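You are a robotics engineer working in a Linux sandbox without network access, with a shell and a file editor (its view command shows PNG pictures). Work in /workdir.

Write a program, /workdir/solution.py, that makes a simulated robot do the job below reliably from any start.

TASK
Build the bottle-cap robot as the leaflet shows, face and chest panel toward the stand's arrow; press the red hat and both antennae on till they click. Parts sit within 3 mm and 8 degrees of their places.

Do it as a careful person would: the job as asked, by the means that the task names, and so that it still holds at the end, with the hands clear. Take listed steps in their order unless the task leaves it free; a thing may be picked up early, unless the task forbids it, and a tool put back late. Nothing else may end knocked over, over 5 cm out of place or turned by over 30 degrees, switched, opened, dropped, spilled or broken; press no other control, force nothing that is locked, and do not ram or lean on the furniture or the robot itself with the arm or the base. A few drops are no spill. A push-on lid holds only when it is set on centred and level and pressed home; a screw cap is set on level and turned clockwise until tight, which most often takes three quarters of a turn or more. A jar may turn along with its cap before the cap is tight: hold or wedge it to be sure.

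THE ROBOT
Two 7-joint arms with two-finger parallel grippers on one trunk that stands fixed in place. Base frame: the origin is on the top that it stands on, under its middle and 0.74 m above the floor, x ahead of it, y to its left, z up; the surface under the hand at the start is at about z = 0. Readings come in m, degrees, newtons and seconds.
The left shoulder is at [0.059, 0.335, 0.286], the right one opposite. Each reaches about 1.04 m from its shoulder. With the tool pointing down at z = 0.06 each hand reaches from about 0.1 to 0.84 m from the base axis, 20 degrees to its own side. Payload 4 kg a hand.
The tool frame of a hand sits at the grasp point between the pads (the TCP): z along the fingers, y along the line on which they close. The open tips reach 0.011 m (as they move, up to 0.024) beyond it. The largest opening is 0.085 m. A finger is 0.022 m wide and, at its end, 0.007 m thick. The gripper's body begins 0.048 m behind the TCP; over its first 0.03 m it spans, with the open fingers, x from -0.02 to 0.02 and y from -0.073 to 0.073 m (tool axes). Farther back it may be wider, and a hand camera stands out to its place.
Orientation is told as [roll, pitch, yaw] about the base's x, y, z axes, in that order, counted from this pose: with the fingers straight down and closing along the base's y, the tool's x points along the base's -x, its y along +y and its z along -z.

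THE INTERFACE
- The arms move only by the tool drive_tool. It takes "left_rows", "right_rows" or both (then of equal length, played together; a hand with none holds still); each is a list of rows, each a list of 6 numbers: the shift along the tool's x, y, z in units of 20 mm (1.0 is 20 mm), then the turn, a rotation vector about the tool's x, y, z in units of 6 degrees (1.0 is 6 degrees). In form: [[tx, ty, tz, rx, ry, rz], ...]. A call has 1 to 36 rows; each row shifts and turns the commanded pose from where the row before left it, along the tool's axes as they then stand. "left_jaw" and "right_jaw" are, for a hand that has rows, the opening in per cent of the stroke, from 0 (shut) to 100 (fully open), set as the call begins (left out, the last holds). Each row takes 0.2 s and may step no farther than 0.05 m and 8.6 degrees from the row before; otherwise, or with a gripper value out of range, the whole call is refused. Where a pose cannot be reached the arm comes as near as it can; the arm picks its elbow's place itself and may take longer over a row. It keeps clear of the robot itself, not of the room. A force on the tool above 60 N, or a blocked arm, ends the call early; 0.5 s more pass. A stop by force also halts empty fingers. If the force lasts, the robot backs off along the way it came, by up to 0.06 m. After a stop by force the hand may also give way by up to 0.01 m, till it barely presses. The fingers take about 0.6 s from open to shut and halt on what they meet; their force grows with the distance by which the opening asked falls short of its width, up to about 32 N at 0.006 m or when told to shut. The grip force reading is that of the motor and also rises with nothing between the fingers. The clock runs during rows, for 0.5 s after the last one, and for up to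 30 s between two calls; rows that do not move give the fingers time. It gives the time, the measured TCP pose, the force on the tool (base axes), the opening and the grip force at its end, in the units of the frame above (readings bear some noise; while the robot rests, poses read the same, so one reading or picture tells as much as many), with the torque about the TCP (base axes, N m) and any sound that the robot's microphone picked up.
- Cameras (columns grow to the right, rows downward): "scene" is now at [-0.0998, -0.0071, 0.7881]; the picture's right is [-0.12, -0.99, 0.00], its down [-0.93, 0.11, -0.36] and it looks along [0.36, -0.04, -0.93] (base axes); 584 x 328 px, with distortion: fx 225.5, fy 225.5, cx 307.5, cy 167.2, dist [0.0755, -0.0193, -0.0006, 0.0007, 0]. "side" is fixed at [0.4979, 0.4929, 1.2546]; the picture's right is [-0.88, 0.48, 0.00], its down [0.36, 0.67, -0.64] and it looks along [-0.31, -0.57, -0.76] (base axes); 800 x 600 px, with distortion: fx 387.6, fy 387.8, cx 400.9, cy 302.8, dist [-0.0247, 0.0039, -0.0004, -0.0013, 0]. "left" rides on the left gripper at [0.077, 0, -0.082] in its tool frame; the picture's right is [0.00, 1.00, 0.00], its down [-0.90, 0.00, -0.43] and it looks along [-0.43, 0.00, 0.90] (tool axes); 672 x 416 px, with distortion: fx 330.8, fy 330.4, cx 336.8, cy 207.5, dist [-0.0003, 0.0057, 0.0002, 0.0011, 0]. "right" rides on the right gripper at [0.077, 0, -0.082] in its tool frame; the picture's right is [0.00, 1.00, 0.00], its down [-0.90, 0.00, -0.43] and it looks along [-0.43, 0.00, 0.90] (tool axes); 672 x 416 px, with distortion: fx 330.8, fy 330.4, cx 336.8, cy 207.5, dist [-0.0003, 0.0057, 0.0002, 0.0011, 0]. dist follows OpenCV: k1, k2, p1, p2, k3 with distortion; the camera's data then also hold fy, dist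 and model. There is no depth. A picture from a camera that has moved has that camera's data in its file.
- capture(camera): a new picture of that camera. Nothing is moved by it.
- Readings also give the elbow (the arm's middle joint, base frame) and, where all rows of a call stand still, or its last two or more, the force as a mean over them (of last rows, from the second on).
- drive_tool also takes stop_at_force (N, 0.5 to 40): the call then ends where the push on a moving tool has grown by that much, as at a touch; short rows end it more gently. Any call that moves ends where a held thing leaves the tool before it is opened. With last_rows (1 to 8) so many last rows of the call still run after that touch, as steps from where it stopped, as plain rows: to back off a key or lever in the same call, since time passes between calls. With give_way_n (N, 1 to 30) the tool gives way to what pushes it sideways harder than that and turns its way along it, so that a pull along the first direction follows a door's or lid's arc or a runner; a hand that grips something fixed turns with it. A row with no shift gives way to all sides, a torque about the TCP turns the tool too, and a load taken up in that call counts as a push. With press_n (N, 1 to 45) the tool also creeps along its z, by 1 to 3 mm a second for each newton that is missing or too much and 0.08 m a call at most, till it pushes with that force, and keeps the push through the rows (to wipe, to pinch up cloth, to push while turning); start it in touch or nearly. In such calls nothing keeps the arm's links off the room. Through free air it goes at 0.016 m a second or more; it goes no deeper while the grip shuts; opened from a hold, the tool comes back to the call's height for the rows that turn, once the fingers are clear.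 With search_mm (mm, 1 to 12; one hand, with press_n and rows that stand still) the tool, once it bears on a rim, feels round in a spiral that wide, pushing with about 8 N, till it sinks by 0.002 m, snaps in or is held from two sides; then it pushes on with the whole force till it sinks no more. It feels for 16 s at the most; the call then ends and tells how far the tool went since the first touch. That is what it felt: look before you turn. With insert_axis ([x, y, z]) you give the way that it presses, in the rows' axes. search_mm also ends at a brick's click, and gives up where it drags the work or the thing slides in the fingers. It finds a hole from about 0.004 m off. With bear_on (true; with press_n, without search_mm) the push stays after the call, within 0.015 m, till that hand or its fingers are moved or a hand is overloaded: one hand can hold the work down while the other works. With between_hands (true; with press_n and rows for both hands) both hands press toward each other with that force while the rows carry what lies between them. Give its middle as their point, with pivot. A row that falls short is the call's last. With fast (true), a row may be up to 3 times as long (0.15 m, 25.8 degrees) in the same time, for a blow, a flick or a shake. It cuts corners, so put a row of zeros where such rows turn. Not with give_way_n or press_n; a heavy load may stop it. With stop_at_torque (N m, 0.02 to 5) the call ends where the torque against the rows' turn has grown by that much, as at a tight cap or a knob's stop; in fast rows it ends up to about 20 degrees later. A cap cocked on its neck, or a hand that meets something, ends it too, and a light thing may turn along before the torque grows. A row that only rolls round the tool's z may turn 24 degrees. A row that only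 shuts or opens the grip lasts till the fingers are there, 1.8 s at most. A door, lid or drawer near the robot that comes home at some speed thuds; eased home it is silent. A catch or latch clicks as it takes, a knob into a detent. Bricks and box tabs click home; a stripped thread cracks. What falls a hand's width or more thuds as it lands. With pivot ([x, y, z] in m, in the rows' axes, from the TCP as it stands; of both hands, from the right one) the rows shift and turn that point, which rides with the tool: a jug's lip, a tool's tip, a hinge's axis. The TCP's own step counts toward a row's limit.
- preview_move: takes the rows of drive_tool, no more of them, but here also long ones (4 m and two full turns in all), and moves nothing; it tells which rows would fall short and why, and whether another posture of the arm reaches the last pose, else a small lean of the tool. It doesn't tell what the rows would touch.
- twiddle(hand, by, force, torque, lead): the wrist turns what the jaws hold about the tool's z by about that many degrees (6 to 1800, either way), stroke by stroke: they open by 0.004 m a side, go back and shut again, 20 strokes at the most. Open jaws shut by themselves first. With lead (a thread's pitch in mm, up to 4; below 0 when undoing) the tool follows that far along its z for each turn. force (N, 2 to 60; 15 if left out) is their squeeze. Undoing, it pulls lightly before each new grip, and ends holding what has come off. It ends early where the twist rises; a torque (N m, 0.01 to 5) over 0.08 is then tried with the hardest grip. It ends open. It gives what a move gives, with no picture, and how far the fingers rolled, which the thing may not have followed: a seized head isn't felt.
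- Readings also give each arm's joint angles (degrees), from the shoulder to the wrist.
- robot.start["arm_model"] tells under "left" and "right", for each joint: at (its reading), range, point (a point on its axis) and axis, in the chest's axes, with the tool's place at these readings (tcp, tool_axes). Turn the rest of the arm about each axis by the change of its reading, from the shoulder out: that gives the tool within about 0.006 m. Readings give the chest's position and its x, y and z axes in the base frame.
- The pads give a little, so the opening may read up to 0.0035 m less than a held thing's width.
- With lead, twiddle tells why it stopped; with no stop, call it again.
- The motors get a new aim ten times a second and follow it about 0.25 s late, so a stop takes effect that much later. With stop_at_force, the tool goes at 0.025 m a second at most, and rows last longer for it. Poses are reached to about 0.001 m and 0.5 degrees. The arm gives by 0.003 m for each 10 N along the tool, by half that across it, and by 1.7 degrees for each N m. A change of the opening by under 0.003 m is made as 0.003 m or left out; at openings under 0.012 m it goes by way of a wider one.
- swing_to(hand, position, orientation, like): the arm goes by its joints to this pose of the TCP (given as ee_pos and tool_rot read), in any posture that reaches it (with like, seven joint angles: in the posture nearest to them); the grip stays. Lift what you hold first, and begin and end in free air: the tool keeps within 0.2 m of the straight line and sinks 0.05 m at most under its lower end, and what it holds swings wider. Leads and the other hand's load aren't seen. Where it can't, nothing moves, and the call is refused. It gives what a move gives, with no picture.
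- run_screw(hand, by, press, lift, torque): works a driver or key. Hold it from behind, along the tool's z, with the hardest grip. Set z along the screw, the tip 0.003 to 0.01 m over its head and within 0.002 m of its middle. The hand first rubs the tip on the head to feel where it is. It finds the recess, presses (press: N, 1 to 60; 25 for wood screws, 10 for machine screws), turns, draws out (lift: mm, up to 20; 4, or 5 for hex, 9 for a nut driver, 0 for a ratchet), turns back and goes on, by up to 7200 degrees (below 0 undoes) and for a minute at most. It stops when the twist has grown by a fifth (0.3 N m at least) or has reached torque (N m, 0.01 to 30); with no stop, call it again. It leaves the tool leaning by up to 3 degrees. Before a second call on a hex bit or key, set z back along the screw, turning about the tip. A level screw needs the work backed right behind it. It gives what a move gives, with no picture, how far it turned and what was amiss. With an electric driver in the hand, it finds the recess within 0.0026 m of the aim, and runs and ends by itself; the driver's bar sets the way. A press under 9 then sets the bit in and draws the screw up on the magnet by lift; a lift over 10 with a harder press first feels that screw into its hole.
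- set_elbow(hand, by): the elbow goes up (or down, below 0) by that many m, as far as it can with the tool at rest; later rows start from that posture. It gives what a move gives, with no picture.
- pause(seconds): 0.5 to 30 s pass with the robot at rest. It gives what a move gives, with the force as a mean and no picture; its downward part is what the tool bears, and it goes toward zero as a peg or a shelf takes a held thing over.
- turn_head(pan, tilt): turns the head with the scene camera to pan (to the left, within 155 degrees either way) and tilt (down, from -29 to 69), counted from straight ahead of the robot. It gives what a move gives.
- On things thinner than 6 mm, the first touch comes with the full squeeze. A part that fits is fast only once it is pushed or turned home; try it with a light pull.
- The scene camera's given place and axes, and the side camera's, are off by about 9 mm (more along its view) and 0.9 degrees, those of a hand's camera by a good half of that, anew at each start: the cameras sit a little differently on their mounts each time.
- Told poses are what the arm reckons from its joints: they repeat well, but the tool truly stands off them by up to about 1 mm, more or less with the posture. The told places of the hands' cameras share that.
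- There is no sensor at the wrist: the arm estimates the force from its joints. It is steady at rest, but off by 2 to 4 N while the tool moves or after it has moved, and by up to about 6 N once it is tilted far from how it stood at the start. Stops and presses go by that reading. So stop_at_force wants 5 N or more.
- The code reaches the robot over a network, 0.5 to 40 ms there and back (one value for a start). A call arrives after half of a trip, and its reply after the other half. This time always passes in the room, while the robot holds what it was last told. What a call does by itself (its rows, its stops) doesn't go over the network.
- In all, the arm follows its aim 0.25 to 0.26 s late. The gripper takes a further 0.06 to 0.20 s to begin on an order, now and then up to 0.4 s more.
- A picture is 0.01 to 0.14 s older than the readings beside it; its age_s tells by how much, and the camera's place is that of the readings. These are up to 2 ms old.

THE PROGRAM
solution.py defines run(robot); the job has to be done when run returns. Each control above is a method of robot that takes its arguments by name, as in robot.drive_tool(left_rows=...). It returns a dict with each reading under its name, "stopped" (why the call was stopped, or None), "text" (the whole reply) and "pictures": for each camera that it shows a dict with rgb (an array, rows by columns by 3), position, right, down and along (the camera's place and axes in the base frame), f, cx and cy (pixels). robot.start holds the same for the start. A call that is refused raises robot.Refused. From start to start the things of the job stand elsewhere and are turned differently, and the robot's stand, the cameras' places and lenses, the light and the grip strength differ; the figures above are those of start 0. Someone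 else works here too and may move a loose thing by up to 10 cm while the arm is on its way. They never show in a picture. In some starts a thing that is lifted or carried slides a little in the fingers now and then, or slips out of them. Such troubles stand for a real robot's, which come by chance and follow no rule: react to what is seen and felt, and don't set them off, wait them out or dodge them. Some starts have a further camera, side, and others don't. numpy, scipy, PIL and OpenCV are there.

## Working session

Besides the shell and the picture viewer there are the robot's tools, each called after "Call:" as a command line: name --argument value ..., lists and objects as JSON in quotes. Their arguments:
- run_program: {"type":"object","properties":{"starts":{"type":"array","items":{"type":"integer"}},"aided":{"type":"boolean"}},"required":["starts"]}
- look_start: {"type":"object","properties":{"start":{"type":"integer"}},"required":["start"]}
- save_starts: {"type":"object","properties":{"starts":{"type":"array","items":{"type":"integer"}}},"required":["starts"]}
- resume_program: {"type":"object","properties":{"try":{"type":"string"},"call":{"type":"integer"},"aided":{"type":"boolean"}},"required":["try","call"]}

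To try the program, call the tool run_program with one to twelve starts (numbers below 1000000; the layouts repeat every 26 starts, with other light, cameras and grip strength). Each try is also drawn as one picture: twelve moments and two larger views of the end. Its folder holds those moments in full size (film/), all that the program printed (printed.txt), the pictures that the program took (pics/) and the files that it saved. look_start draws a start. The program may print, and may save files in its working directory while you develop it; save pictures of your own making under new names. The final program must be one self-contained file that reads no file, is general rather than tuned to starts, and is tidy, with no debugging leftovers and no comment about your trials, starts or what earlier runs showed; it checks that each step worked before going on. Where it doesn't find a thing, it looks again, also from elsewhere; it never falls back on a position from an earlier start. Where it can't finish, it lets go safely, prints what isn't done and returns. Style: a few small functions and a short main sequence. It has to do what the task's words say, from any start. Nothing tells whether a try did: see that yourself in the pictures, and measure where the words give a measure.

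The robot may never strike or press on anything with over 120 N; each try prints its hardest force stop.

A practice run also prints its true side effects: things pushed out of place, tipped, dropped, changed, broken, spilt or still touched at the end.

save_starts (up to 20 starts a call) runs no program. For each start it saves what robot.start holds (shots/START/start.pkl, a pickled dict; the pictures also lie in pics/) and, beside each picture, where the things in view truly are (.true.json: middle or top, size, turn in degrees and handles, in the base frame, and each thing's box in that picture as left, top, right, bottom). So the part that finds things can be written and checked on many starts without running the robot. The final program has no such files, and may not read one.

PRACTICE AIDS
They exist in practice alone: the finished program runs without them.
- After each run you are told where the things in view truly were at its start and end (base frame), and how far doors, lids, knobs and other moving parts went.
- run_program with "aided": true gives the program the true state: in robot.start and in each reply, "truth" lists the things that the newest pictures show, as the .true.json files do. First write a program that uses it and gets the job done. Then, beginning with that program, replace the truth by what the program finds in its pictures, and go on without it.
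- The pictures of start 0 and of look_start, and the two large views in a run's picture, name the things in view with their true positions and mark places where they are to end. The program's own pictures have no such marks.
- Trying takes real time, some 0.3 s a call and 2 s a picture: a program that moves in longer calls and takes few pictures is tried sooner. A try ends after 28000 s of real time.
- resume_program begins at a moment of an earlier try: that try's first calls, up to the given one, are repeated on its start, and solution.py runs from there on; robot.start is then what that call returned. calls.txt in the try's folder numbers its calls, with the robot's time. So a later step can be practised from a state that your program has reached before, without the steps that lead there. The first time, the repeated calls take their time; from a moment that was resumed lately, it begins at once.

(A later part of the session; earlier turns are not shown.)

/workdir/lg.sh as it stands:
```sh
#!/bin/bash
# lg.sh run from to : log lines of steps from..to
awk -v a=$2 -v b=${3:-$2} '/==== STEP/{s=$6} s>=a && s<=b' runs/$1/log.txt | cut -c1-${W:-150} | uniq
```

Call:
run_program --starts '[46,55,56,57,58,59,60,61,62,63,64,65]'

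```text
start 46: the program ran to its end; ended at 1123 s after 711 calls; force stops 0; side effects: none; picture: runs/025_start46/film.png
truly, at the start (base frame, m): robot stand middle [0.346, -0.185, 0.051], turned 129.0 degrees; wide bottle cap middle [0.314, -0.018, 0.011], turned -88.0 degrees; blue leg piece middle [0.216, -0.027, 0.016], turned -88.0 degrees; orange leg piece middle [0.207, 0.182, 0.016], turned -88.0 degrees; robot arm middle [0.229, -0.35, 0.035], turned -90.0 degrees; wide bottle cap middle [0.311, 0.061, 0.011], turned -88.0 degrees; blue leg piece middle [0.21, 0.112, 0.016], turned -88.0 degrees; orange leg piece middle [0.213, 0.042, 0.016], turned -88.0 degrees; robot body middle [0.332, -0.403, 0.067], turned -90.0 degrees; bottle cap middle [0.307, 0.151, 0.01], turned -88.0 degrees; robot head middle [0.332, -0.55, 0.024], turned -90.0 degrees; toothpaste cap middle [0.278, -0.465, 0.013], turned -94.0 degrees; teal painting t-shirt middle [0.513, -0.079, 0.037], its own corners (two of the hem, then the upper outer ends) [[0.433, -0.078, 0.002], [0.507, -0.068, 0.001], [0.562, -0.173, 0.001], [0.459, 0.004, 0.001]], the middle of its top edge [0.597, -0.093, 0.005], 19% lying open; robot leaflet middle [0.537, -0.404, 0.133], turned -89.0 degrees; beige parts tray middle [0.284, -0.465, 0.014], turned -90.0 degrees; grey parts tray middle [0.262, 0.079, 0.007], turned -88.0 degrees
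truly, at the end (base frame, m): robot stand middle [0.345, -0.185, 0.051], turned 129.0 degrees; wide bottle cap middle [0.33, -0.169, 0.025], turned -144.0 degrees; robot arm middle [0.376, -0.227, 0.126], turned 7.0 degrees; wide bottle cap middle [0.359, -0.202, 0.025], turned -139.0 degrees; blue leg piece middle [0.331, -0.168, 0.044], turned 112.0 degrees; robot arm middle [0.312, -0.143, 0.126], turned 51.0 degrees; robot body middle [0.344, -0.185, 0.143], turned 128.0 degrees; bottle cap middle [0.344, -0.185, 0.151], turned -135.0 degrees; robot head middle [0.344, -0.186, 0.177], turned 127.0 degrees; antenna middle [0.331, -0.168, 0.209], turned 141.0 degrees; antenna middle [0.357, -0.203, 0.209], turned -87.0 degrees; toothpaste cap middle [0.344, -0.185, 0.206], turned 116.0 degrees

start 55: the program ran to its end; ended at 1537 s after 924 calls; force stops 0; side effects: none; picture: runs/025_start55/film.png
truly, at the start (base frame, m): robot stand middle [0.269, -0.198, 0.051], turned 35.0 degrees; wide bottle cap middle [0.295, -0.028, 0.011], turned -93.0 degrees; blue leg piece middle [0.197, -0.028, 0.016], turned -93.0 degrees; orange leg piece middle [0.207, 0.181, 0.016], turned -93.0 degrees; robot arm middle [0.229, -0.35, 0.035], turned -90.0 degrees; wide bottle cap middle [0.299, 0.052, 0.011], turned -93.0 degrees; blue leg piece middle [0.204, 0.111, 0.016], turned -93.0 degrees; orange leg piece middle [0.201, 0.042, 0.016], turned -93.0 degrees; robot arm middle [0.088, -0.457, 0.01], turned -146.0 degrees; robot body middle [0.332, -0.403, 0.067], turned -90.0 degrees; bottle cap middle [0.303, 0.142, 0.01], turned -93.0 degrees; robot head middle [0.332, -0.55, 0.024], turned -90.0 degrees; antenna middle [0.262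, -0.56, 0.01], turned 66.0 degrees; antenna middle [0.26, -0.437, 0.01], turned -62.0 degrees; toothpaste cap middle [0.261, -0.499, 0.013], turned 61.0 degrees; teal painting t-shirt middle [0.513, -0.079, 0.037], its own corners (two of the hem, then the upper outer ends) [[0.433, -0.078, 0.002], [0.507, -0.068, 0.001], [0.562, -0.173, 0.001], [0.459, 0.004, 0.001]], the middle of its top edge [0.597, -0.093, 0.005], 19% lying open
truly, at the end (base frame, m): robot stand middle [0.267, -0.2, 0.051], turned 35.0 degrees; wide bottle cap middle [0.286, -0.187, 0.025], turned -64.0 degrees; blue leg piece middle [0.249, -0.213, 0.044], turned -49.0 degrees; orange leg piece middle [0.285, -0.187, 0.068], turned 21.0 degrees; robot arm middle [0.224, -0.23, 0.126], turned -89.0 degrees; wide bottle cap middle [0.25, -0.213, 0.025], turned -149.0 degrees; blue leg piece middle [0.285, -0.187, 0.044], turned 75.0 degrees; robot arm middle [0.31, -0.168, 0.126], turned -13.0 degrees; robot body middle [0.267, -0.199, 0.143], turned 35.0 degrees; bottle cap middle [0.266, -0.199, 0.151], turned 140.0 degrees; robot head middle [0.266, -0.199, 0.177], turned 37.0 degrees; antenna middle [0.248, -0.212, 0.209], turned -77.0 degrees; antenna middle [0.283, -0.186, 0.209], turned -159.0 degrees; toothpaste cap middle [0.267, -0.199, 0.206], turned 72.0 degrees

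start 56: the program ran to its end; ended at 1037 s after 659 calls; force stops 0; side effects: none; picture: runs/025_start56/film.png
truly, at the start (base frame, m): robot stand middle [0.271, -0.184, 0.051], turned 164.0 degrees; wide bottle cap middle [0.309, -0.014, 0.011], turned -84.0 degrees; blue leg piece middle [0.212, -0.028, 0.016], turned -84.0 degrees; orange leg piece middle [0.191, 0.181, 0.016], turned -84.0 degrees; robot arm middle [0.229, -0.35, 0.035], turned -90.0 degrees; wide bottle cap middle [0.301, 0.066, 0.011], turned -84.0 degrees; blue leg piece middle [0.198, 0.111, 0.016], turned -84.0 degrees; orange leg piece middle [0.205, 0.042, 0.016], turned -84.0 degrees; robot arm middle [0.25, -0.589, 0.014], turned -104.0 degrees; robot body middle [0.332, -0.403, 0.067], turned -90.0 degrees; bottle cap middle [0.292, 0.156, 0.01], turned -84.0 degrees; robot head middle [0.332, -0.55, 0.024], turned -90.0 degrees; antenna middle [0.225, -0.547, 0.01], turned 36.0 degrees; toothpaste cap middle [0.16, -0.53, 0.009], turned -16.0 degrees; teal painting t-shirt middle [0.513, -0.08, 0.037], its own corners (two of the hem, then the upper outer ends) [[0.433, -0.079, 0.002], [0.507, -0.068, 0.001], [0.562, -0.173, 0.001], [0.459, 0.003, 0.001]], the middle of its top edge [0.597, -0.093, 0.005], 19% lying open; robot leaflet middle [0.558, -0.433, 0.133], turned -96.0 degrees
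truly, at the end (base frame, m): robot stand middle [0.273, -0.187, 0.051], turned 163.0 degrees; wide bottle cap middle [0.252, -0.18, 0.025], turned 130.0 degrees; blue leg piece middle [0.295, -0.193, 0.044], turned 58.0 degrees; orange leg piece middle [0.252, -0.181, 0.068], turned -167.0 degrees; robot arm middle [0.325, -0.2, 0.126], turned -51.0 degrees; wide bottle cap middle [0.295, -0.193, 0.025], turned 15.0 degrees; blue leg piece middle [0.252, -0.181, 0.044], turned 90.0 degrees; orange leg piece middle [0.294, -0.193, 0.068], turned -87.0 degrees; robot arm middle [0.223, -0.173, 0.126], turned 68.0 degrees; robot body middle [0.274, -0.187, 0.143], turned 165.0 degrees; bottle cap middle [0.274, -0.186, 0.151], turned -107.0 degrees; robot head middle [0.274, -0.187, 0.177], turned 163.0 degrees; antenna middle [0.295, -0.194, 0.209], turned -71.0 degrees; antenna middle [0.253, -0.181, 0.209], turned 103.0 degrees; toothpaste cap middle [0.274, -0.187, 0.206], turned 60.0 degrees

start 57: the program ran to its end; ended at 1684 s after 898 calls; force stops 0; side effects: none; picture: runs/025_start57/film.png
truly, at the start (base frame, m): robot stand middle [0.324, 0.041, 0.051], turned 161.0 degrees; wide bottle cap middle [0.287, 0.179, 0.011], turned -96.0 degrees; blue leg piece middle [0.189, 0.184, 0.016], turned -96.0 degrees; orange leg piece middle [0.211, 0.393, 0.016], turned -96.0 degrees; robot arm middle [0.229, -0.15, 0.035], turned -90.0 degrees; wide bottle cap middle [0.296, 0.259, 0.011], turned -96.0 degrees; blue leg piece middle [0.204, 0.323, 0.016], turned -96.0 degrees; orange leg piece middle [0.197, 0.254, 0.016], turned -96.0 degrees; robot arm middle [0.099, -0.231, 0.01], turned -158.0 degrees; robot body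 middle [0.332, -0.203, 0.067], turned -90.0 degrees; bottle cap middle [0.305, 0.348, 0.01], turned -96.0 degrees; robot head middle [0.332, -0.35, 0.024], turned -90.0 degrees; antenna middle [0.253, -0.38, 0.01], turned -133.0 degrees; antenna middle [0.189, -0.306, 0.01], turned 154.0 degrees; toothpaste cap middle [0.191, -0.364, 0.013], turned 63.0 degrees; robot leaflet middle [0.508, -0.283, 0.133], turned -89.0 degrees
truly, at the end (base frame, m): robot stand middle [0.264, 0.04, 0.051], turned 161.0 degrees; robot arm middle [0.315, 0.022, 0.126], turned -91.0 degrees; wide bottle cap middle [0.243, 0.046, 0.025], turned -23.0 degrees; blue leg piece middle [0.243, 0.047, 0.044], turned 144.0 degrees; robot arm middle [0.215, 0.055, 0.126], turned -75.0 degrees; robot body middle [0.264, 0.039, 0.143], turned 162.0 degrees; robot head middle [0.265, 0.039, 0.177], turned 162.0 degrees; antenna middle [0.286, 0.032, 0.209], turned -32.0 degrees; antenna middle [0.244, 0.046, 0.209], turned -180.0 degrees; toothpaste cap middle [0.264, 0.039, 0.206], turned 46.0 degrees

start 58: the program ran to its end; ended at 1383 s after 804 calls; force stops 0; side effects: none; picture: runs/025_start58/film.png
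truly, at the start (base frame, m): robot stand middle [0.284, -0.183, 0.051], turned 166.0 degrees; wide bottle cap middle [0.328, -0.005, 0.011], turned -92.0 degrees; blue leg piece middle [0.23, -0.007, 0.016], turned -92.0 degrees; orange leg piece middle [0.237, 0.203, 0.016], turned -92.0 degrees; robot arm middle [0.245, -0.36, 0.035], turned -96.0 degrees; wide bottle cap middle [0.331, 0.075, 0.011], turned -92.0 degrees; blue leg piece middle [0.235, 0.133, 0.016], turned -92.0 degrees; orange leg piece middle [0.232, 0.063, 0.016], turned -92.0 degrees; robot body middle [0.342, -0.424, 0.067], turned -96.0 degrees; bottle cap middle [0.334, 0.165, 0.01], turned -92.0 degrees; robot head middle [0.325, -0.57, 0.024], turned -96.0 degrees; toothpaste cap middle [0.263, -0.494, 0.013], turned 77.0 degrees; teal painting t-shirt middle [0.513, -0.08, 0.037], its own corners (two of the hem, then the upper outer ends) [[0.433, -0.079, 0.002], [0.507, -0.068, 0.001], [0.562, -0.173, 0.001], [0.459, 0.003, 0.001]], the middle of its top edge [0.597, -0.093, 0.005], 19% lying open; robot leaflet middle [0.538, -0.521, 0.133], turned -88.0 degrees; grey parts tray middle [0.283, 0.096, 0.007], turned -92.0 degrees; beige parts tray middle [0.287, -0.481, 0.014], turned -96.0 degrees
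truly, at the end (base frame, m): robot stand middle [0.285, -0.184, 0.051], turned 166.0 degrees; wide bottle cap middle [0.264, -0.179, 0.025], turned -103.0 degrees; robot arm middle [0.335, -0.197, 0.126], turned -67.0 degrees; blue leg piece middle [0.264, -0.179, 0.044], turned 107.0 degrees; robot arm middle [0.233, -0.171, 0.126], turned 67.0 degrees; robot body middle [0.284, -0.184, 0.143], turned 166.0 degrees; robot head middle [0.283, -0.183, 0.177], turned 166.0 degrees; antenna middle [0.218, -0.484, 0.01], turned 179.0 degrees; antenna middle [0.305, -0.188, 0.209], turned -25.0 degrees; toothpaste cap middle [0.284, -0.184, 0.206], turned -109.0 degrees
Not finished: the fingers did not close on the antenna. Parts not set on: antenna.

start 59: the program ran to its end; ended at 1115 s after 723 calls; force stops 0; side effects: none; picture: runs/025_start59/film.png
truly, at the start (base frame, m): robot stand middle [0.298, 0.049, 0.051], turned 146.0 degrees; wide bottle cap middle [0.339, 0.191, 0.011], turned -92.0 degrees; blue leg piece middle [0.241, 0.189, 0.016], turned -92.0 degrees; orange leg piece middle [0.247, 0.398, 0.016], turned -92.0 degrees; robot arm middle [0.239, -0.169, 0.035], turned -93.0 degrees; wide bottle cap middle [0.341, 0.271, 0.011], turned -92.0 degrees; blue leg piece middle [0.245, 0.328, 0.016], turned -92.0 degrees; orange leg piece middle [0.243, 0.259, 0.016], turned -92.0 degrees; robot arm middle [0.265, -0.415, 0.014], turned 89.0 degrees; robot body middle [0.339, -0.228, 0.067], turned -93.0 degrees; bottle cap middle [0.344, 0.361, 0.01], turned -92.0 degrees; robot head middle [0.331, -0.374, 0.024], turned -93.0 degrees; antenna middle [0.274, -0.329, 0.01], turned -93.0 degrees; antenna middle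 [0.204, -0.349, 0.01], turned -33.0 degrees; toothpaste cap middle [0.263, -0.272, 0.013], turned 44.0 degrees; robot leaflet middle [0.531, -0.225, 0.133], turned -89.0 degrees
truly, at the end (base frame, m): robot stand middle [0.298, 0.048, 0.051], turned 146.0 degrees; wide bottle cap middle [0.317, 0.036, 0.025], turned -63.0 degrees; blue leg piece middle [0.317, 0.036, 0.044], turned 86.0 degrees; orange leg piece middle [0.279, 0.06, 0.068], turned -164.0 degrees; robot arm middle [0.342, 0.019, 0.126], turned -16.0 degrees; wide bottle cap middle [0.28, 0.06, 0.025], turned -79.0 degrees; blue leg piece middle [0.28, 0.061, 0.044], turned 88.0 degrees; robot arm middle [0.254, 0.076, 0.126], turned -83.0 degrees; robot body middle [0.298, 0.048, 0.143], turned 147.0 degrees; robot head middle [0.299, 0.047, 0.177], turned 148.0 degrees; antenna middle [0.317, 0.036, 0.209], turned -42.0 degrees; antenna middle [0.28, 0.059, 0.209], turned 77.0 degrees; toothpaste cap middle [0.298, 0.048, 0.206], turned 9.0 degrees

start 60: the program ran to its end; ended at 1188 s after 753 calls; force stops 0; side effects: none; picture: runs/025_start60/film.png
truly, at the start (base frame, m): robot stand middle [0.394, -0.165, 0.051], turned -28.0 degrees; wide bottle cap middle [0.374, 0.024, 0.011], turned -90.0 degrees; blue leg piece middle [0.276, 0.02, 0.016], turned -90.0 degrees; orange leg piece middle [0.278, 0.23, 0.016], turned -90.0 degrees; robot arm middle [0.286, -0.311, 0.035], turned -89.0 degrees; wide bottle cap middle [0.375, 0.104, 0.011], turned -90.0 degrees; blue leg piece middle [0.278, 0.16, 0.016], turned -90.0 degrees; orange leg piece middle [0.277, 0.09, 0.016], turned -90.0 degrees; robot arm middle [0.303, -0.412, 0.014], turned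 -119.0 degrees; robot body middle [0.389, -0.363, 0.067], turned -89.0 degrees; bottle cap middle [0.376, 0.194, 0.01], turned -90.0 degrees; robot head middle [0.391, -0.51, 0.024], turned -89.0 degrees; antenna middle [0.2, -0.36, 0.006], turned -160.0 degrees; toothpaste cap middle [0.314, -0.557, 0.013], turned -48.0 degrees; robot leaflet middle [0.609, -0.407, 0.133], turned -85.0 degrees; beige parts tray middle [0.342, -0.425, 0.014], turned -89.0 degrees
truly, at the end (base frame, m): robot stand middle [0.393, -0.164, 0.051], turned -27.0 degrees; wide bottle cap middle [0.412, -0.174, 0.025], turned 62.0 degrees; blue leg piece middle [0.374, -0.154, 0.044], turned 132.0 degrees; robot arm middle [0.346, -0.139, 0.126], turned 110.0 degrees; wide bottle cap middle [0.373, -0.154, 0.025], turned -175.0 degrees; orange leg piece middle [0.374, -0.154, 0.068], turned 56.0 degrees; robot arm middle [0.439, -0.189, 0.126], turned 159.0 degrees; robot body middle [0.393, -0.164, 0.143], turned -28.0 degrees; bottle cap middle [0.392, -0.164, 0.151], turned -103.0 degrees; robot head middle [0.392, -0.163, 0.177], turned -27.0 degrees; antenna middle [0.412, -0.173, 0.209], turned -93.0 degrees; antenna middle [0.373, -0.153, 0.209], turned 155.0 degrees; toothpaste cap middle [0.393, -0.164, 0.206], turned 6.0 degrees

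start 61: the program ran to its end; ended at 1001 s after 689 calls; force stops 0; side effects: none; picture: runs/025_start61/film.png
truly, at the start (base frame, m): robot stand middle [0.285, -0.173, 0.051], turned 23.0 degrees; wide bottle cap middle [0.29, -0.007, 0.011], turned -98.0 degrees; blue leg piece middle [0.192, 0.001, 0.016], turned -98.0 degrees; orange leg piece middle [0.22, 0.209, 0.016], turned -98.0 degrees; robot arm middle [0.238, -0.355, 0.035], turned -93.0 degrees; wide bottle cap middle [0.3, 0.072, 0.011], turned -98.0 degrees; blue leg piece middle [0.211, 0.14, 0.016], turned -98.0 degrees; orange leg piece middle [0.201, 0.07, 0.016], turned -98.0 degrees; robot body middle [0.338, -0.413, 0.067], turned -93.0 degrees; bottle cap middle [0.312, 0.161, 0.01], turned -98.0 degrees; robot head middle [0.33, -0.56, 0.024], turned -93.0 degrees; antenna middle [0.241, -0.565, 0.01], turned 126.0 degrees; antenna middle [0.049, -0.452, 0.006], turned 3.0 degrees; robot leaflet middle [0.54, -0.424, 0.133], turned -90.0 degrees; teal painting t-shirt middle [0.513, -0.08, 0.037], its own corners (two of the hem, then the upper outer ends) [[0.433, -0.079, 0.002], [0.507, -0.068, 0.001], [0.562, -0.173, 0.001], [0.459, 0.003, 0.001]], the middle of its top edge [0.597, -0.093, 0.005], 19% lying open; beige parts tray middle [0.286, -0.473, 0.014], turned -93.0 degrees
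truly, at the end (base frame, m): robot stand middle [0.286, -0.174, 0.051], turned 23.0 degrees; wide bottle cap middle [0.307, -0.165, 0.025], turned 69.0 degrees; blue leg piece middle [0.266, -0.182, 0.044], turned -120.0 degrees; robot arm middle [0.238, -0.194, 0.126], turned -13.0 degrees; wide bottle cap middle [0.267, -0.182, 0.025], turned 70.0 degrees; robot arm middle [0.335, -0.152, 0.126], turned -11.0 degrees; robot body middle [0.287, -0.173, 0.143], turned 24.0 degrees; bottle cap middle [0.287, -0.174, 0.151], turned 126.0 degrees; robot head middle [0.286, -0.174, 0.177], turned 27.0 degrees; antenna middle [0.267, -0.184, 0.209], turned 118.0 degrees; antenna middle [0.306, -0.163, 0.209], turned -41.0 degrees; toothpaste cap middle [0.287, -0.173, 0.206], turned -119.0 degrees

start 62: the program ran to its end; ended at 1089 s after 704 calls; force stops 0; side effects: none; picture: runs/025_start62/film.png
truly, at the start (base frame, m): robot stand middle [0.256, -0.214, 0.051], turned 20.0 degrees; wide bottle cap middle [0.327, -0.009, 0.011], turned -89.0 degrees; blue leg piece middle [0.23, -0.016, 0.016], turned -89.0 degrees; orange leg piece middle [0.225, 0.194, 0.016], turned -89.0 degrees; robot arm middle [0.242, -0.369, 0.035], turned -93.0 degrees; wide bottle cap middle [0.326, 0.071, 0.011], turned -89.0 degrees; blue leg piece middle [0.226, 0.124, 0.016], turned -89.0 degrees; orange leg piece middle [0.228, 0.054, 0.016], turned -89.0 degrees; robot body middle [0.343, -0.427, 0.067], turned -93.0 degrees; bottle cap middle [0.323, 0.161, 0.01], turned -89.0 degrees; robot head middle [0.336, -0.574, 0.024], turned -93.0 degrees; antenna middle [0.256, -0.587, 0.01], turned 44.0 degrees; toothpaste cap middle [0.272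, -0.51, 0.013], turned 176.0 degrees; robot leaflet middle [0.55, -0.515, 0.133], turned -88.0 degrees; teal painting t-shirt middle [0.513, -0.079, 0.037], its own corners (two of the hem, then the upper outer ends) [[0.433, -0.078, 0.002], [0.507, -0.068, 0.001], [0.562, -0.173, 0.001], [0.459, 0.004, 0.001]], the middle of its top edge [0.597, -0.093, 0.005], 19% lying open; beige parts tray middle [0.292, -0.486, 0.014], turned -93.0 degrees
truly, at the end (base frame, m): robot stand middle [0.317, -0.148, 0.051], turned 20.0 degrees; wide bottle cap middle [0.337, -0.141, 0.025], turned 139.0 degrees; blue leg piece middle [0.297, -0.156, 0.044], turned -153.0 degrees; robot arm middle [0.269, -0.167, 0.126], turned -13.0 degrees; wide bottle cap middle [0.296, -0.156, 0.025], turned -75.0 degrees; orange leg piece middle [0.297, -0.155, 0.068], turned 90.0 degrees; robot arm middle [0.367, -0.13, 0.126], turned 29.0 degrees; robot body middle [0.317, -0.148, 0.143], turned 21.0 degrees; robot head middle [0.317, -0.148, 0.177], turned 20.0 degrees; antenna middle [0.296, -0.156, 0.209], turned 133.0 degrees; antenna middle [0.337, -0.141, 0.209], turned 41.0 degrees; toothpaste cap middle [0.317, -0.148, 0.206], turned -166.0 degrees

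start 63: the program ran to its end; ended at 1159 s after 706 calls; force stops 0; side effects: none; picture: runs/025_start63/film.png
truly, at the start (base frame, m): robot stand middle [0.233, 0.01, 0.051], turned -59.0 degrees; wide bottle cap middle [0.325, 0.189, 0.011], turned -80.0 degrees; blue leg piece middle [0.229, 0.168, 0.016], turned -80.0 degrees; orange leg piece middle [0.193, 0.375, 0.016], turned -80.0 degrees; robot arm middle [0.229, -0.15, 0.035], turned -90.0 degrees; wide bottle cap middle [0.311, 0.268, 0.011], turned -80.0 degrees; blue leg piece middle [0.205, 0.306, 0.016], turned -80.0 degrees; orange leg piece middle [0.217, 0.237, 0.016], turned -80.0 degrees; robot arm middle [0.07, -0.196, 0.01], turned -84.0 degrees; robot body middle [0.332, -0.203, 0.067], turned -90.0 degrees; bottle cap middle [0.295, 0.357, 0.01], turned -80.0 degrees; robot head middle [0.332, -0.35, 0.024], turned -90.0 degrees; antenna middle [0.145, -0.212, 0.006], turned -13.0 degrees; antenna middle [0.271, -0.274, 0.01], turned 58.0 degrees; toothpaste cap middle [0.188, -0.364, 0.013], turned 83.0 degrees; teal painting t-shirt middle [0.513, 0.121, 0.037], its own corners (two of the hem, then the upper outer ends) [[0.433, 0.122, 0.002], [0.507, 0.132, 0.001], [0.562, 0.027, 0.001], [0.459, 0.204, 0.001]], the middle of its top edge [0.597, 0.107, 0.005], 19% lying open
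truly, at the end (base frame, m): robot stand middle [0.232, 0.012, 0.051], turned -59.0 degrees; wide bottle cap middle [0.221, 0.03, 0.025], turned -51.0 degrees; blue leg piece middle [0.221, 0.031, 0.044], turned -80.0 degrees; orange leg piece middle [0.243, -0.008, 0.068], turned 108.0 degrees; robot arm middle [0.206, 0.056, 0.126], turned 133.0 degrees; wide bottle cap middle [0.244, -0.008, 0.025], turned -118.0 degrees; blue leg piece middle [0.244, -0.008, 0.044], turned 89.0 degrees; orange leg piece middle [0.221, 0.031, 0.068], turned -91.0 degrees; robot arm middle [0.259, -0.035, 0.126], turned -120.0 degrees; robot body middle [0.232, 0.011, 0.143], turned -60.0 degrees; bottle cap middle [0.233, 0.011, 0.151], turned -26.0 degrees; robot head middle [0.232, 0.011, 0.177], turned -58.0 degrees; antenna middle [0.244, -0.007, 0.209], turned -47.0 degrees; antenna middle [0.22, 0.03, 0.209], turned 51.0 degrees; toothpaste cap middle [0.232, 0.011, 0.206], turned -144.0 degrees

start 64: the program ran to its end; ended at 992 s after 672 calls; force stops 0; side effects: none; picture: runs/025_start64/film.png
truly, at the start (base frame, m): robot stand middle [0.317, -0.212, 0.051], turned 115.0 degrees; wide bottle cap middle [0.326, -0.004, 0.011], turned -81.0 degrees; orange leg piece middle [0.196, 0.183, 0.016], turned -81.0 degrees; wide bottle cap middle [0.313, 0.075, 0.011], turned -81.0 degrees; blue leg piece middle [0.207, 0.114, 0.016], turned -81.0 degrees; orange leg piece middle [0.218, 0.045, 0.016], turned -81.0 degrees; robot arm middle [0.204, -0.47, 0.014], turned -11.0 degrees; robot body middle [0.337, -0.419, 0.067], turned -93.0 degrees; bottle cap middle [0.298, 0.164, 0.01], turned -81.0 degrees; robot head middle [0.329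, -0.566, 0.024], turned -93.0 degrees; robot leaflet middle [0.534, -0.468, 0.133], turned -86.0 degrees; teal painting t-shirt middle [0.513, -0.079, 0.037], its own corners (two of the hem, then the upper outer ends) [[0.433, -0.078, 0.002], [0.507, -0.068, 0.001], [0.562, -0.173, 0.001], [0.459, 0.004, 0.001]], the middle of its top edge [0.597, -0.093, 0.005], 19% lying open; grey parts tray middle [0.262, 0.087, 0.007], turned -81.0 degrees; beige parts tray middle [0.286, -0.479, 0.014], turned -93.0 degrees
truly, at the end (base frame, m): robot stand middle [0.316, -0.213, 0.051], turned 114.0 degrees; wide bottle cap middle [0.307, -0.193, 0.025], turned -83.0 degrees; orange leg piece middle [0.307, -0.194, 0.068], turned 105.0 degrees; robot arm middle [0.337, -0.261, 0.126], turned -15.0 degrees; wide bottle cap middle [0.324, -0.234, 0.025], turned 148.0 degrees; blue leg piece middle [0.307, -0.193, 0.044], turned 31.0 degrees; orange leg piece middle [0.325, -0.233, 0.068], turned 178.0 degrees; robot arm middle [0.295, -0.165, 0.126], turned 36.0 degrees; robot body middle [0.316, -0.213, 0.143], turned 113.0 degrees; bottle cap middle [0.316, -0.213, 0.151], turned -177.0 degrees; robot head middle [0.316, -0.213, 0.177], turned 113.0 degrees; antenna middle [0.324, -0.234, 0.209], turned -93.0 degrees; antenna middle [0.307, -0.193, 0.209], turned 99.0 degrees; toothpaste cap middle [0.316, -0.213, 0.206], turned -83.0 degrees

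start 65: the program ran to its end; ended at 1170 s after 755 calls; force stops 1, the hardest at 79 N; side effects: none; picture: runs/025_start65/film.png
truly, at the start (base frame, m): robot stand middle [0.213, 0.046, 0.051], turned -19.0 degrees; wide bottle cap middle [0.333, 0.196, 0.011], turned -90.0 degrees; blue leg piece middle [0.235, 0.192, 0.016], turned -90.0 degrees; orange leg piece middle [0.237, 0.402, 0.016], turned -90.0 degrees; robot arm middle [0.229, -0.15, 0.035], turned -90.0 degrees; wide bottle cap middle [0.334, 0.276, 0.011], turned -90.0 degrees; blue leg piece middle [0.236, 0.332, 0.016], turned -90.0 degrees; orange leg piece middle [0.236, 0.262, 0.016], turned -90.0 degrees; robot arm middle [0.16, -0.27, 0.017], turned -38.0 degrees; robot body middle [0.332, -0.203, 0.067], turned -90.0 degrees; bottle cap middle [0.334, 0.366, 0.01], turned -90.0 degrees; robot head middle [0.332, -0.35, 0.024], turned -90.0 degrees; antenna middle [0.223, -0.351, 0.01], turned 54.0 degrees; antenna middle [0.277, -0.247, 0.01], turned -167.0 degrees; toothpaste cap middle [0.092, -0.257, 0.009], turned 18.0 degrees; robot leaflet middle [0.539, -0.215, 0.133], turned -94.0 degrees
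truly, at the end (base frame, m): robot stand middle [0.134, 0.087, 0.051], turned -19.0 degrees; wide bottle cap middle [0.113, 0.094, 0.025], turned 104.0 degrees; blue leg piece middle [0.112, 0.094, 0.044], turned -53.0 degrees; robot arm middle [0.084, 0.105, 0.126], turned -159.0 degrees; wide bottle cap middle [0.155, 0.079, 0.025], turned -154.0 degrees; robot arm middle [0.185, 0.069, 0.126], turned -140.0 degrees; robot body middle [0.135, 0.087, 0.143], turned -19.0 degrees; robot head middle [0.134, 0.087, 0.177], turned -20.0 degrees; antenna middle [0.155, 0.079, 0.209], turned -27.0 degrees; antenna middle [0.113, 0.094, 0.209], turned 151.0 degrees; toothpaste cap middle [0.135, 0.087, 0.206], turned -52.0 degrees
```

```bash
cd /workdir; ls; ls src; wc -l src/*; ./lg.sh 025_start58 13 14 | grep -v '^       ' | cut -c1-220 | tail -120
```

```text
__pycache__
alltruth.py
build.sh
crop.py
dev.py
ed.py
g1.py
g2.py
g3.py
g4.py
g5.py
g6.py
geo.py
lg.sh
lib0.py
lib1.py
mkheld.py
mkres.py
mont.py
mounts0.pkl
pics
runs
shots
sim.py
solution.py
src
src_016
src_020
src_022
src_022b
src_024
src_025
start0
t1.py
t10.py
t11.py
t12.py
t13.py
t14.py
t15.py
t16.py
t17.py
t2.py
t20.py
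t21.py
t22.py
t23.py
t24.py
t25.py
t26.py
t27.py
t28.py
t29.py
t3.py
t30.py
t31.py
t32.py
t33.py
t34.py
t35.py
t36.py
t37.py
t38.py
t39.py
t4.py
t40.py
t41.py
t42.py
t43.py
t44.py
t45.py
t46.py
t47.py
t48.py
t49.py
t5.py
t50.py
t51.py
t52.py
t6.py
t7.py
t8.py
t9.py
topview.py
tr.py
truth.txt
v
vis0.py
vw.py
x_survey.py
a_geometry.py
b_parts.py
c_vision.py
d_arm.py
e_bench.py
f_plan.py
g_job.py
z_dev.py
  191 src/a_geometry.py
  223 src/b_parts.py
  269 src/c_vision.py
  138 src/d_arm.py
  364 src/e_bench.py
  137 src/f_plan.py
  287 src/g_job.py
   85 src/z_dev.py
 1694 total
[541 795s #122] ==== STEP 13 antenna
[541 795s #122] TAKE antenna right cost 9.6 [ 192.1 -577.7   12.1] yaw -135.3 tilt 90.9 tilt 31/30 w 11.6 open 19.6
[556 840s #125] review [122, 123, 124] antenna missing [] tray [ 286.4 -481.3    0.4] yaw -96.2
[558 843s #125]   push short 0.5 [-0.1  0.5  0.1] z 33.2 load -0.4 open 20.0
[560 845s #125] taken, opening 11.5
[560 845s #125] LAY DOWN
[566 860s #125]   push short 0.6 [ 0.2 -0.5  0. ] z 33.3 load 0.6 open 11.5
[568 863s #125] TAKE antenna right cost 5.6 [275.5  49.4  10.9] yaw -0.0 tilt 89.9 tilt 45/45 w 11.6 open 25.6
[579 881s #128] review [125, 126, 127] antenna missing [] tray [ 286.4 -481.3    0.4] yaw -96.2
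[581 883s #128]   push short 0.4 [ 0.1 -0.1 -0.3] z 32.3 load -0.2 open 25.5
[583 886s #128] taken, opening 11.5
[591 901s #130] held moved [0.1 0.1 0.2] [0.  0.8 0. ] 0.90/50
[594 903s #131] locate [128, 129, 130] ['body', 'head']
[594 903s #131] held moved [0.1 0.1 0.2] [0.1 1.7 0.2] 0.89/53
[597 907s #131]   push short 0.4 [ 0.3  0.1 -0. ] z 221.1 load -2.4 open 11.5
[598 908s #131]   push short 1.1 [0.2 0.4 1. ] z 220.1 load -0.4 open 11.5
[599 908s #131]   push short 2.7 [0.6 0.7 2.6] z 219.7 load 3.1 open 11.5
[600 909s #131]   push short 3.9 [ 1.  -0.2  3.8] z 218.9 load 7.8 open 11.5
[601 910s #131]     drive_tool ['heard: snap'] None
[601 910s #131]   push short 5.2 [ 1.2 -0.7  5. ] z 218.1 load 10.5 open 11.5
[602 911s #131] pressed True [ 327.2 -193.7  218.5]
[609 917s #133] locate [131, 132] ['body', 'head']
[609 917s #133] in place True [131, 132] [-0.4 -0.1  0.1] [-0.   0.   0.1] 0.88/66 0.76/75
[609 917s #133] ==== STEP 14 antenna
[619 943s #136] review [133, 134, 135] antenna missing [] tray [ 287.8 -479.7   -0.4] yaw -96.2
[619 943s #136] DRAG antenna [ 194.4 -468.4    9.3] yaw -73.3 tilt 90.5 12.514349195154137 (array([32.57,  9.75,  0.  ]),)
[622 962s #136]     drive_tool [] stopped in row 8 (right hand): the force on the tool changed by as much as was asked; the commanded pose now lies on
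[622 962s #136]   push short 3.7 [0.  0.3 3.7] z 37.6 load 0.1 open 0.0
[623 963s #136]     drive_tool [] stopped in row 1 (right hand): the force on the tool changed by as much as was asked; the commanded pose now lies on
[623 963s #136]   push short 3.6 [0.1 0.4 3.6] z 37.5 load 0.6 open 0.0
[624 967s #136]   push short 1.7 [-0.7  0.7  1.4] z 36.9 load 4.7 open 0.0
[635 990s #139] review [136, 137, 138] antenna missing [] tray [ 287.8 -479.7   -0.4] yaw -96.2
[635 990s #139] TAKE antenna right cost 8.4 [ 224.7 -458.1    8.9] yaw -73.0 tilt 90.1 tilt 15/75 w 11.6 open 25.6
[645 1003s #142] review [139, 140, 141] antenna missing [] tray [ 287.8 -479.7   -0.4] yaw -96.2
[645 1003s #142] SNAG there is no room to take the antenna that way
[646 1005s #142] TAKE antenna right cost 10.0 [ 224.8 -460.1   11.1] yaw -73.4 tilt 90.8 tilt 46/45 w 11.6 open 19.6
[656 1032s #145] review [142, 143, 144] antenna missing [] tray [ 287.8 -479.7   -0.4] yaw -96.2
[658 1034s #145]     drive_tool [] stopped in row 5 (right hand): the force on the tool changed by as much as was asked; the commanded pose now lies o
[658 1034s #145]   push short 7.6 [-0.1 -0.6  7.6] z 38.8 load -0.3 open 20.0
[659 1035s #145]     drive_tool [] stopped in row 2 (right hand): the force on the tool changed by as much as was asked; the commanded pose now lies o
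[659 1035s #145]   push short 7.7 [-0.1 -0.8  7.6] z 38.8 load -1.2 open 20.0
[659 1035s #145] SNAG the fingers met something on the way to the antenna
[660 1036s #145] TAKE antenna right cost 10.3 [ 225.  -460.2   10.3] yaw -73.7 tilt 89.4 tilt 14/15 w 11.6 open 19.6
[670 1063s #148] review [145, 146, 147] antenna missing [] tray [ 287.8 -479.7   -0.4] yaw -96.2
[672 1065s #148]     drive_tool [] stopped in row 5 (right hand): the force on the tool changed by as much as was asked; the commanded pose now lies o
[672 1065s #148]   push short 6.5 [-0.1  0.3  6.5] z 39.6 load 1.2 open 20.0
[673 1066s #148]     drive_tool [] stopped in row 2 (right hand): the force on the tool changed by as much as was asked; the commanded pose now lies o
[673 1066s #148]   push short 6.4 [-0.1  0.4  6.4] z 39.5 load 1.1 open 20.0
[673 1066s #148] SNAG the fingers met something on the way to the antenna
[674 1068s #148] TAKE antenna right cost 11.1 [ 224.7 -459.6   10.8] yaw -73.2 tilt 90.6 tilt 46/45 w 11.6 open 25.6
[684 1094s #151] review [148, 149, 150] antenna missing [] tray [ 287.8 -479.7   -0.4] yaw -96.2
[686 1097s #151]     drive_tool [] stopped in row 5 (right hand): the force on the tool changed by as much as was asked; the commanded pose now lies o
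[686 1097s #151]   push short 7.3 [-0.2 -0.3  7.3] z 38.7 load -0.5 open 26.0
[687 1098s #151]     drive_tool [] stopped in row 2 (right hand): the force on the tool changed by as much as was asked; the commanded pose now lies o
[687 1098s #151]   push short 7.1 [-0.  -0.5  7.1] z 38.5 load -0.3 open 26.0
[687 1098s #151] SNAG the fingers met something on the way to the antenna
[688 1099s #151] TAKE antenna right cost 11.3 [ 225.2 -460.3   10.3] yaw -73.2 tilt 88.7 tilt 14/15 w 11.6 open 19.6
[698 1125s #154] review [151, 152, 153] antenna missing [] tray [ 287.8 -479.7   -0.4] yaw -96.2
[700 1128s #154]     drive_tool [] stopped in row 5 (right hand): the force on the tool changed by as much as was asked; the commanded pose now lies o
[700 1128s #154]   push short 6.6 [-0.2  0.   6.6] z 39.6 load 0.6 open 20.0
[701 1129s #154]     drive_tool [] stopped in row 2 (right hand): the force on the tool changed by as much as was asked; the commanded pose now lies o
[701 1129s #154]   push short 6.6 [-0.1  0.1  6.6] z 39.6 load 0.5 open 20.0
[701 1129s #154] SNAG the fingers met something on the way to the antenna
[702 1130s #154] TAKE antenna right cost 11.9 [ 224.7 -459.4   10.9] yaw -73.1 tilt 89.4 tilt 44/45 w 11.6 open 25.6
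[712 1156s #157] review [154, 155, 156] antenna missing [] tray [ 287.8 -479.7   -0.4] yaw -96.2
[714 1159s #157]     drive_tool [] stopped in row 5 (right hand): the force on the tool changed by as much as was asked; the commanded pose now lies o
[714 1159s #157]   push short 7.0 [-0.2 -0.2  7. ] z 38.5 load -1.8 open 26.0
[715 1160s #157]     drive_tool [] stopped in row 2 (right hand): the force on the tool changed by as much as was asked; the commanded pose now lies o
[715 1160s #157]   push short 7.0 [-0.1 -0.4  7. ] z 38.5 load -1.7 open 26.0
[715 1160s #157] SNAG the fingers met something on the way to the antenna
[716 1161s #157] TAKE antenna right cost 12.5 [ 225.  -459.9   10.5] yaw -73.5 tilt 88.7 tilt 14/15 w 11.6 open 19.6
[726 1188s #160] review [157, 158, 159] antenna missing [] tray [ 287.8 -479.7   -0.4] yaw -96.2
[728 1190s #160]     drive_tool [] stopped in row 5 (right hand): the force on the tool changed by as much as was asked; the commanded pose now lies o
[728 1190s #160]   push short 6.2 [-0.2  0.4  6.1] z 39.6 load 1.8 open 20.0
[729 1192s #160]     drive_tool [] stopped in row 2 (right hand): the force on the tool changed by as much as was asked; the commanded pose now lies o
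[729 1192s #160]   push short 6.2 [-0.3  0.2  6.2] z 39.7 load 1.4 open 20.0
[729 1192s #160] SNAG the fingers met something on the way to the antenna
[730 1193s #160] TAKE antenna right cost 12.9 [ 224.7 -459.6   11.3] yaw -73.5 tilt 89.6 tilt 45/45 w 11.6 open 25.6
[740 1211s #163] review [160, 161, 162] antenna missing [] tray [ 287.8 -479.7   -0.4] yaw -96.2
[742 1213s #163]     drive_tool [] stopped in row 5 (right hand): the force on the tool changed by as much as was asked; the commanded pose now lies o
[742 1213s #163]   push short 7.3 [-0.1 -0.9  7.2] z 38.6 load 1.0 open 26.0
[743 1214s #163]     drive_tool [] stopped in row 2 (right hand): the force on the tool changed by as much as was asked; the commanded pose now lies o
[743 1214s #163]   push short 7.3 [ 0.1 -0.8  7.2] z 38.6 load 1.0 open 26.0
[743 1214s #163] SNAG the fingers met something on the way to the antenna
[753 1240s #166] review [163, 164, 165] antenna missing [] tray [ 287.8 -479.7   -0.4] yaw -96.2
[753 1240s #166] DRAG antenna [ 224.1 -457.8    9. ] yaw -73.1 tilt 89.8 16.387799931561023 (array([-15.12,  -9.82,   0.  ]),)
[756 1266s #166]     drive_tool [] stopped in row 8 (right hand): the force on the tool changed by as much as was asked; the commanded pose now lies o
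[756 1266s #166]   push short 5.7 [-0.6  0.5  5.7] z 39.3 load 0.4 open 0.0
[757 1267s #166]     drive_tool [] stopped in row 2 (right hand): the force on the tool changed by as much as was asked; the commanded pose now lies o
[757 1267s #166]   push short 5.7 [-0.3  0.3  5.7] z 39.3 load 0.4 open 0.0
[758 1269s #166]   push short 2.6 [ 1.4 -1.2  1.9] z 39.2 load 3.5 open 0.0
[770 1292s #169] review [166, 167, 168] antenna missing [] tray [ 287.8 -479.7   -0.4] yaw -96.2
[770 1292s #169] TAKE antenna right cost 10.3 [ 217.8 -463.3    9.2] yaw -76.0 tilt 90.1 tilt 15/0 w 41.6 open 55.6
[781 1323s #172] review [169, 170, 171] antenna missing [] tray [ 287.8 -479.7   -0.4] yaw -96.2
[783 1325s #172]   push short 2.1 [-0.2  0.4  2.1] z 34.5 load 6.2 open 55.9
[784 1326s #172]   push short 2.1 [-0.4  0.8  1.9] z 34.3 load 6.5 open 55.9
[786 1330s #172] SNAG the fingers did not close on the antenna
[787 1331s #172] TAKE antenna right cost 10.5 [ 217.1 -463.4   11.7] yaw -76.1 tilt 90.6 tilt 15/0 w 41.6 open 55.6
[797 1369s #175] review [172, 173, 174] antenna missing [] tray [ 287.8 -479.7   -0.4] yaw -96.2
[799 1372s #175]   push short 0.8 [-0.6  0.4  0.3] z 32.7 load -0.2 open 55.7
[801 1376s #175] SNAG the fingers did not close on the antenna
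[804 1383s #175] END cpu 270 pictures 175
```

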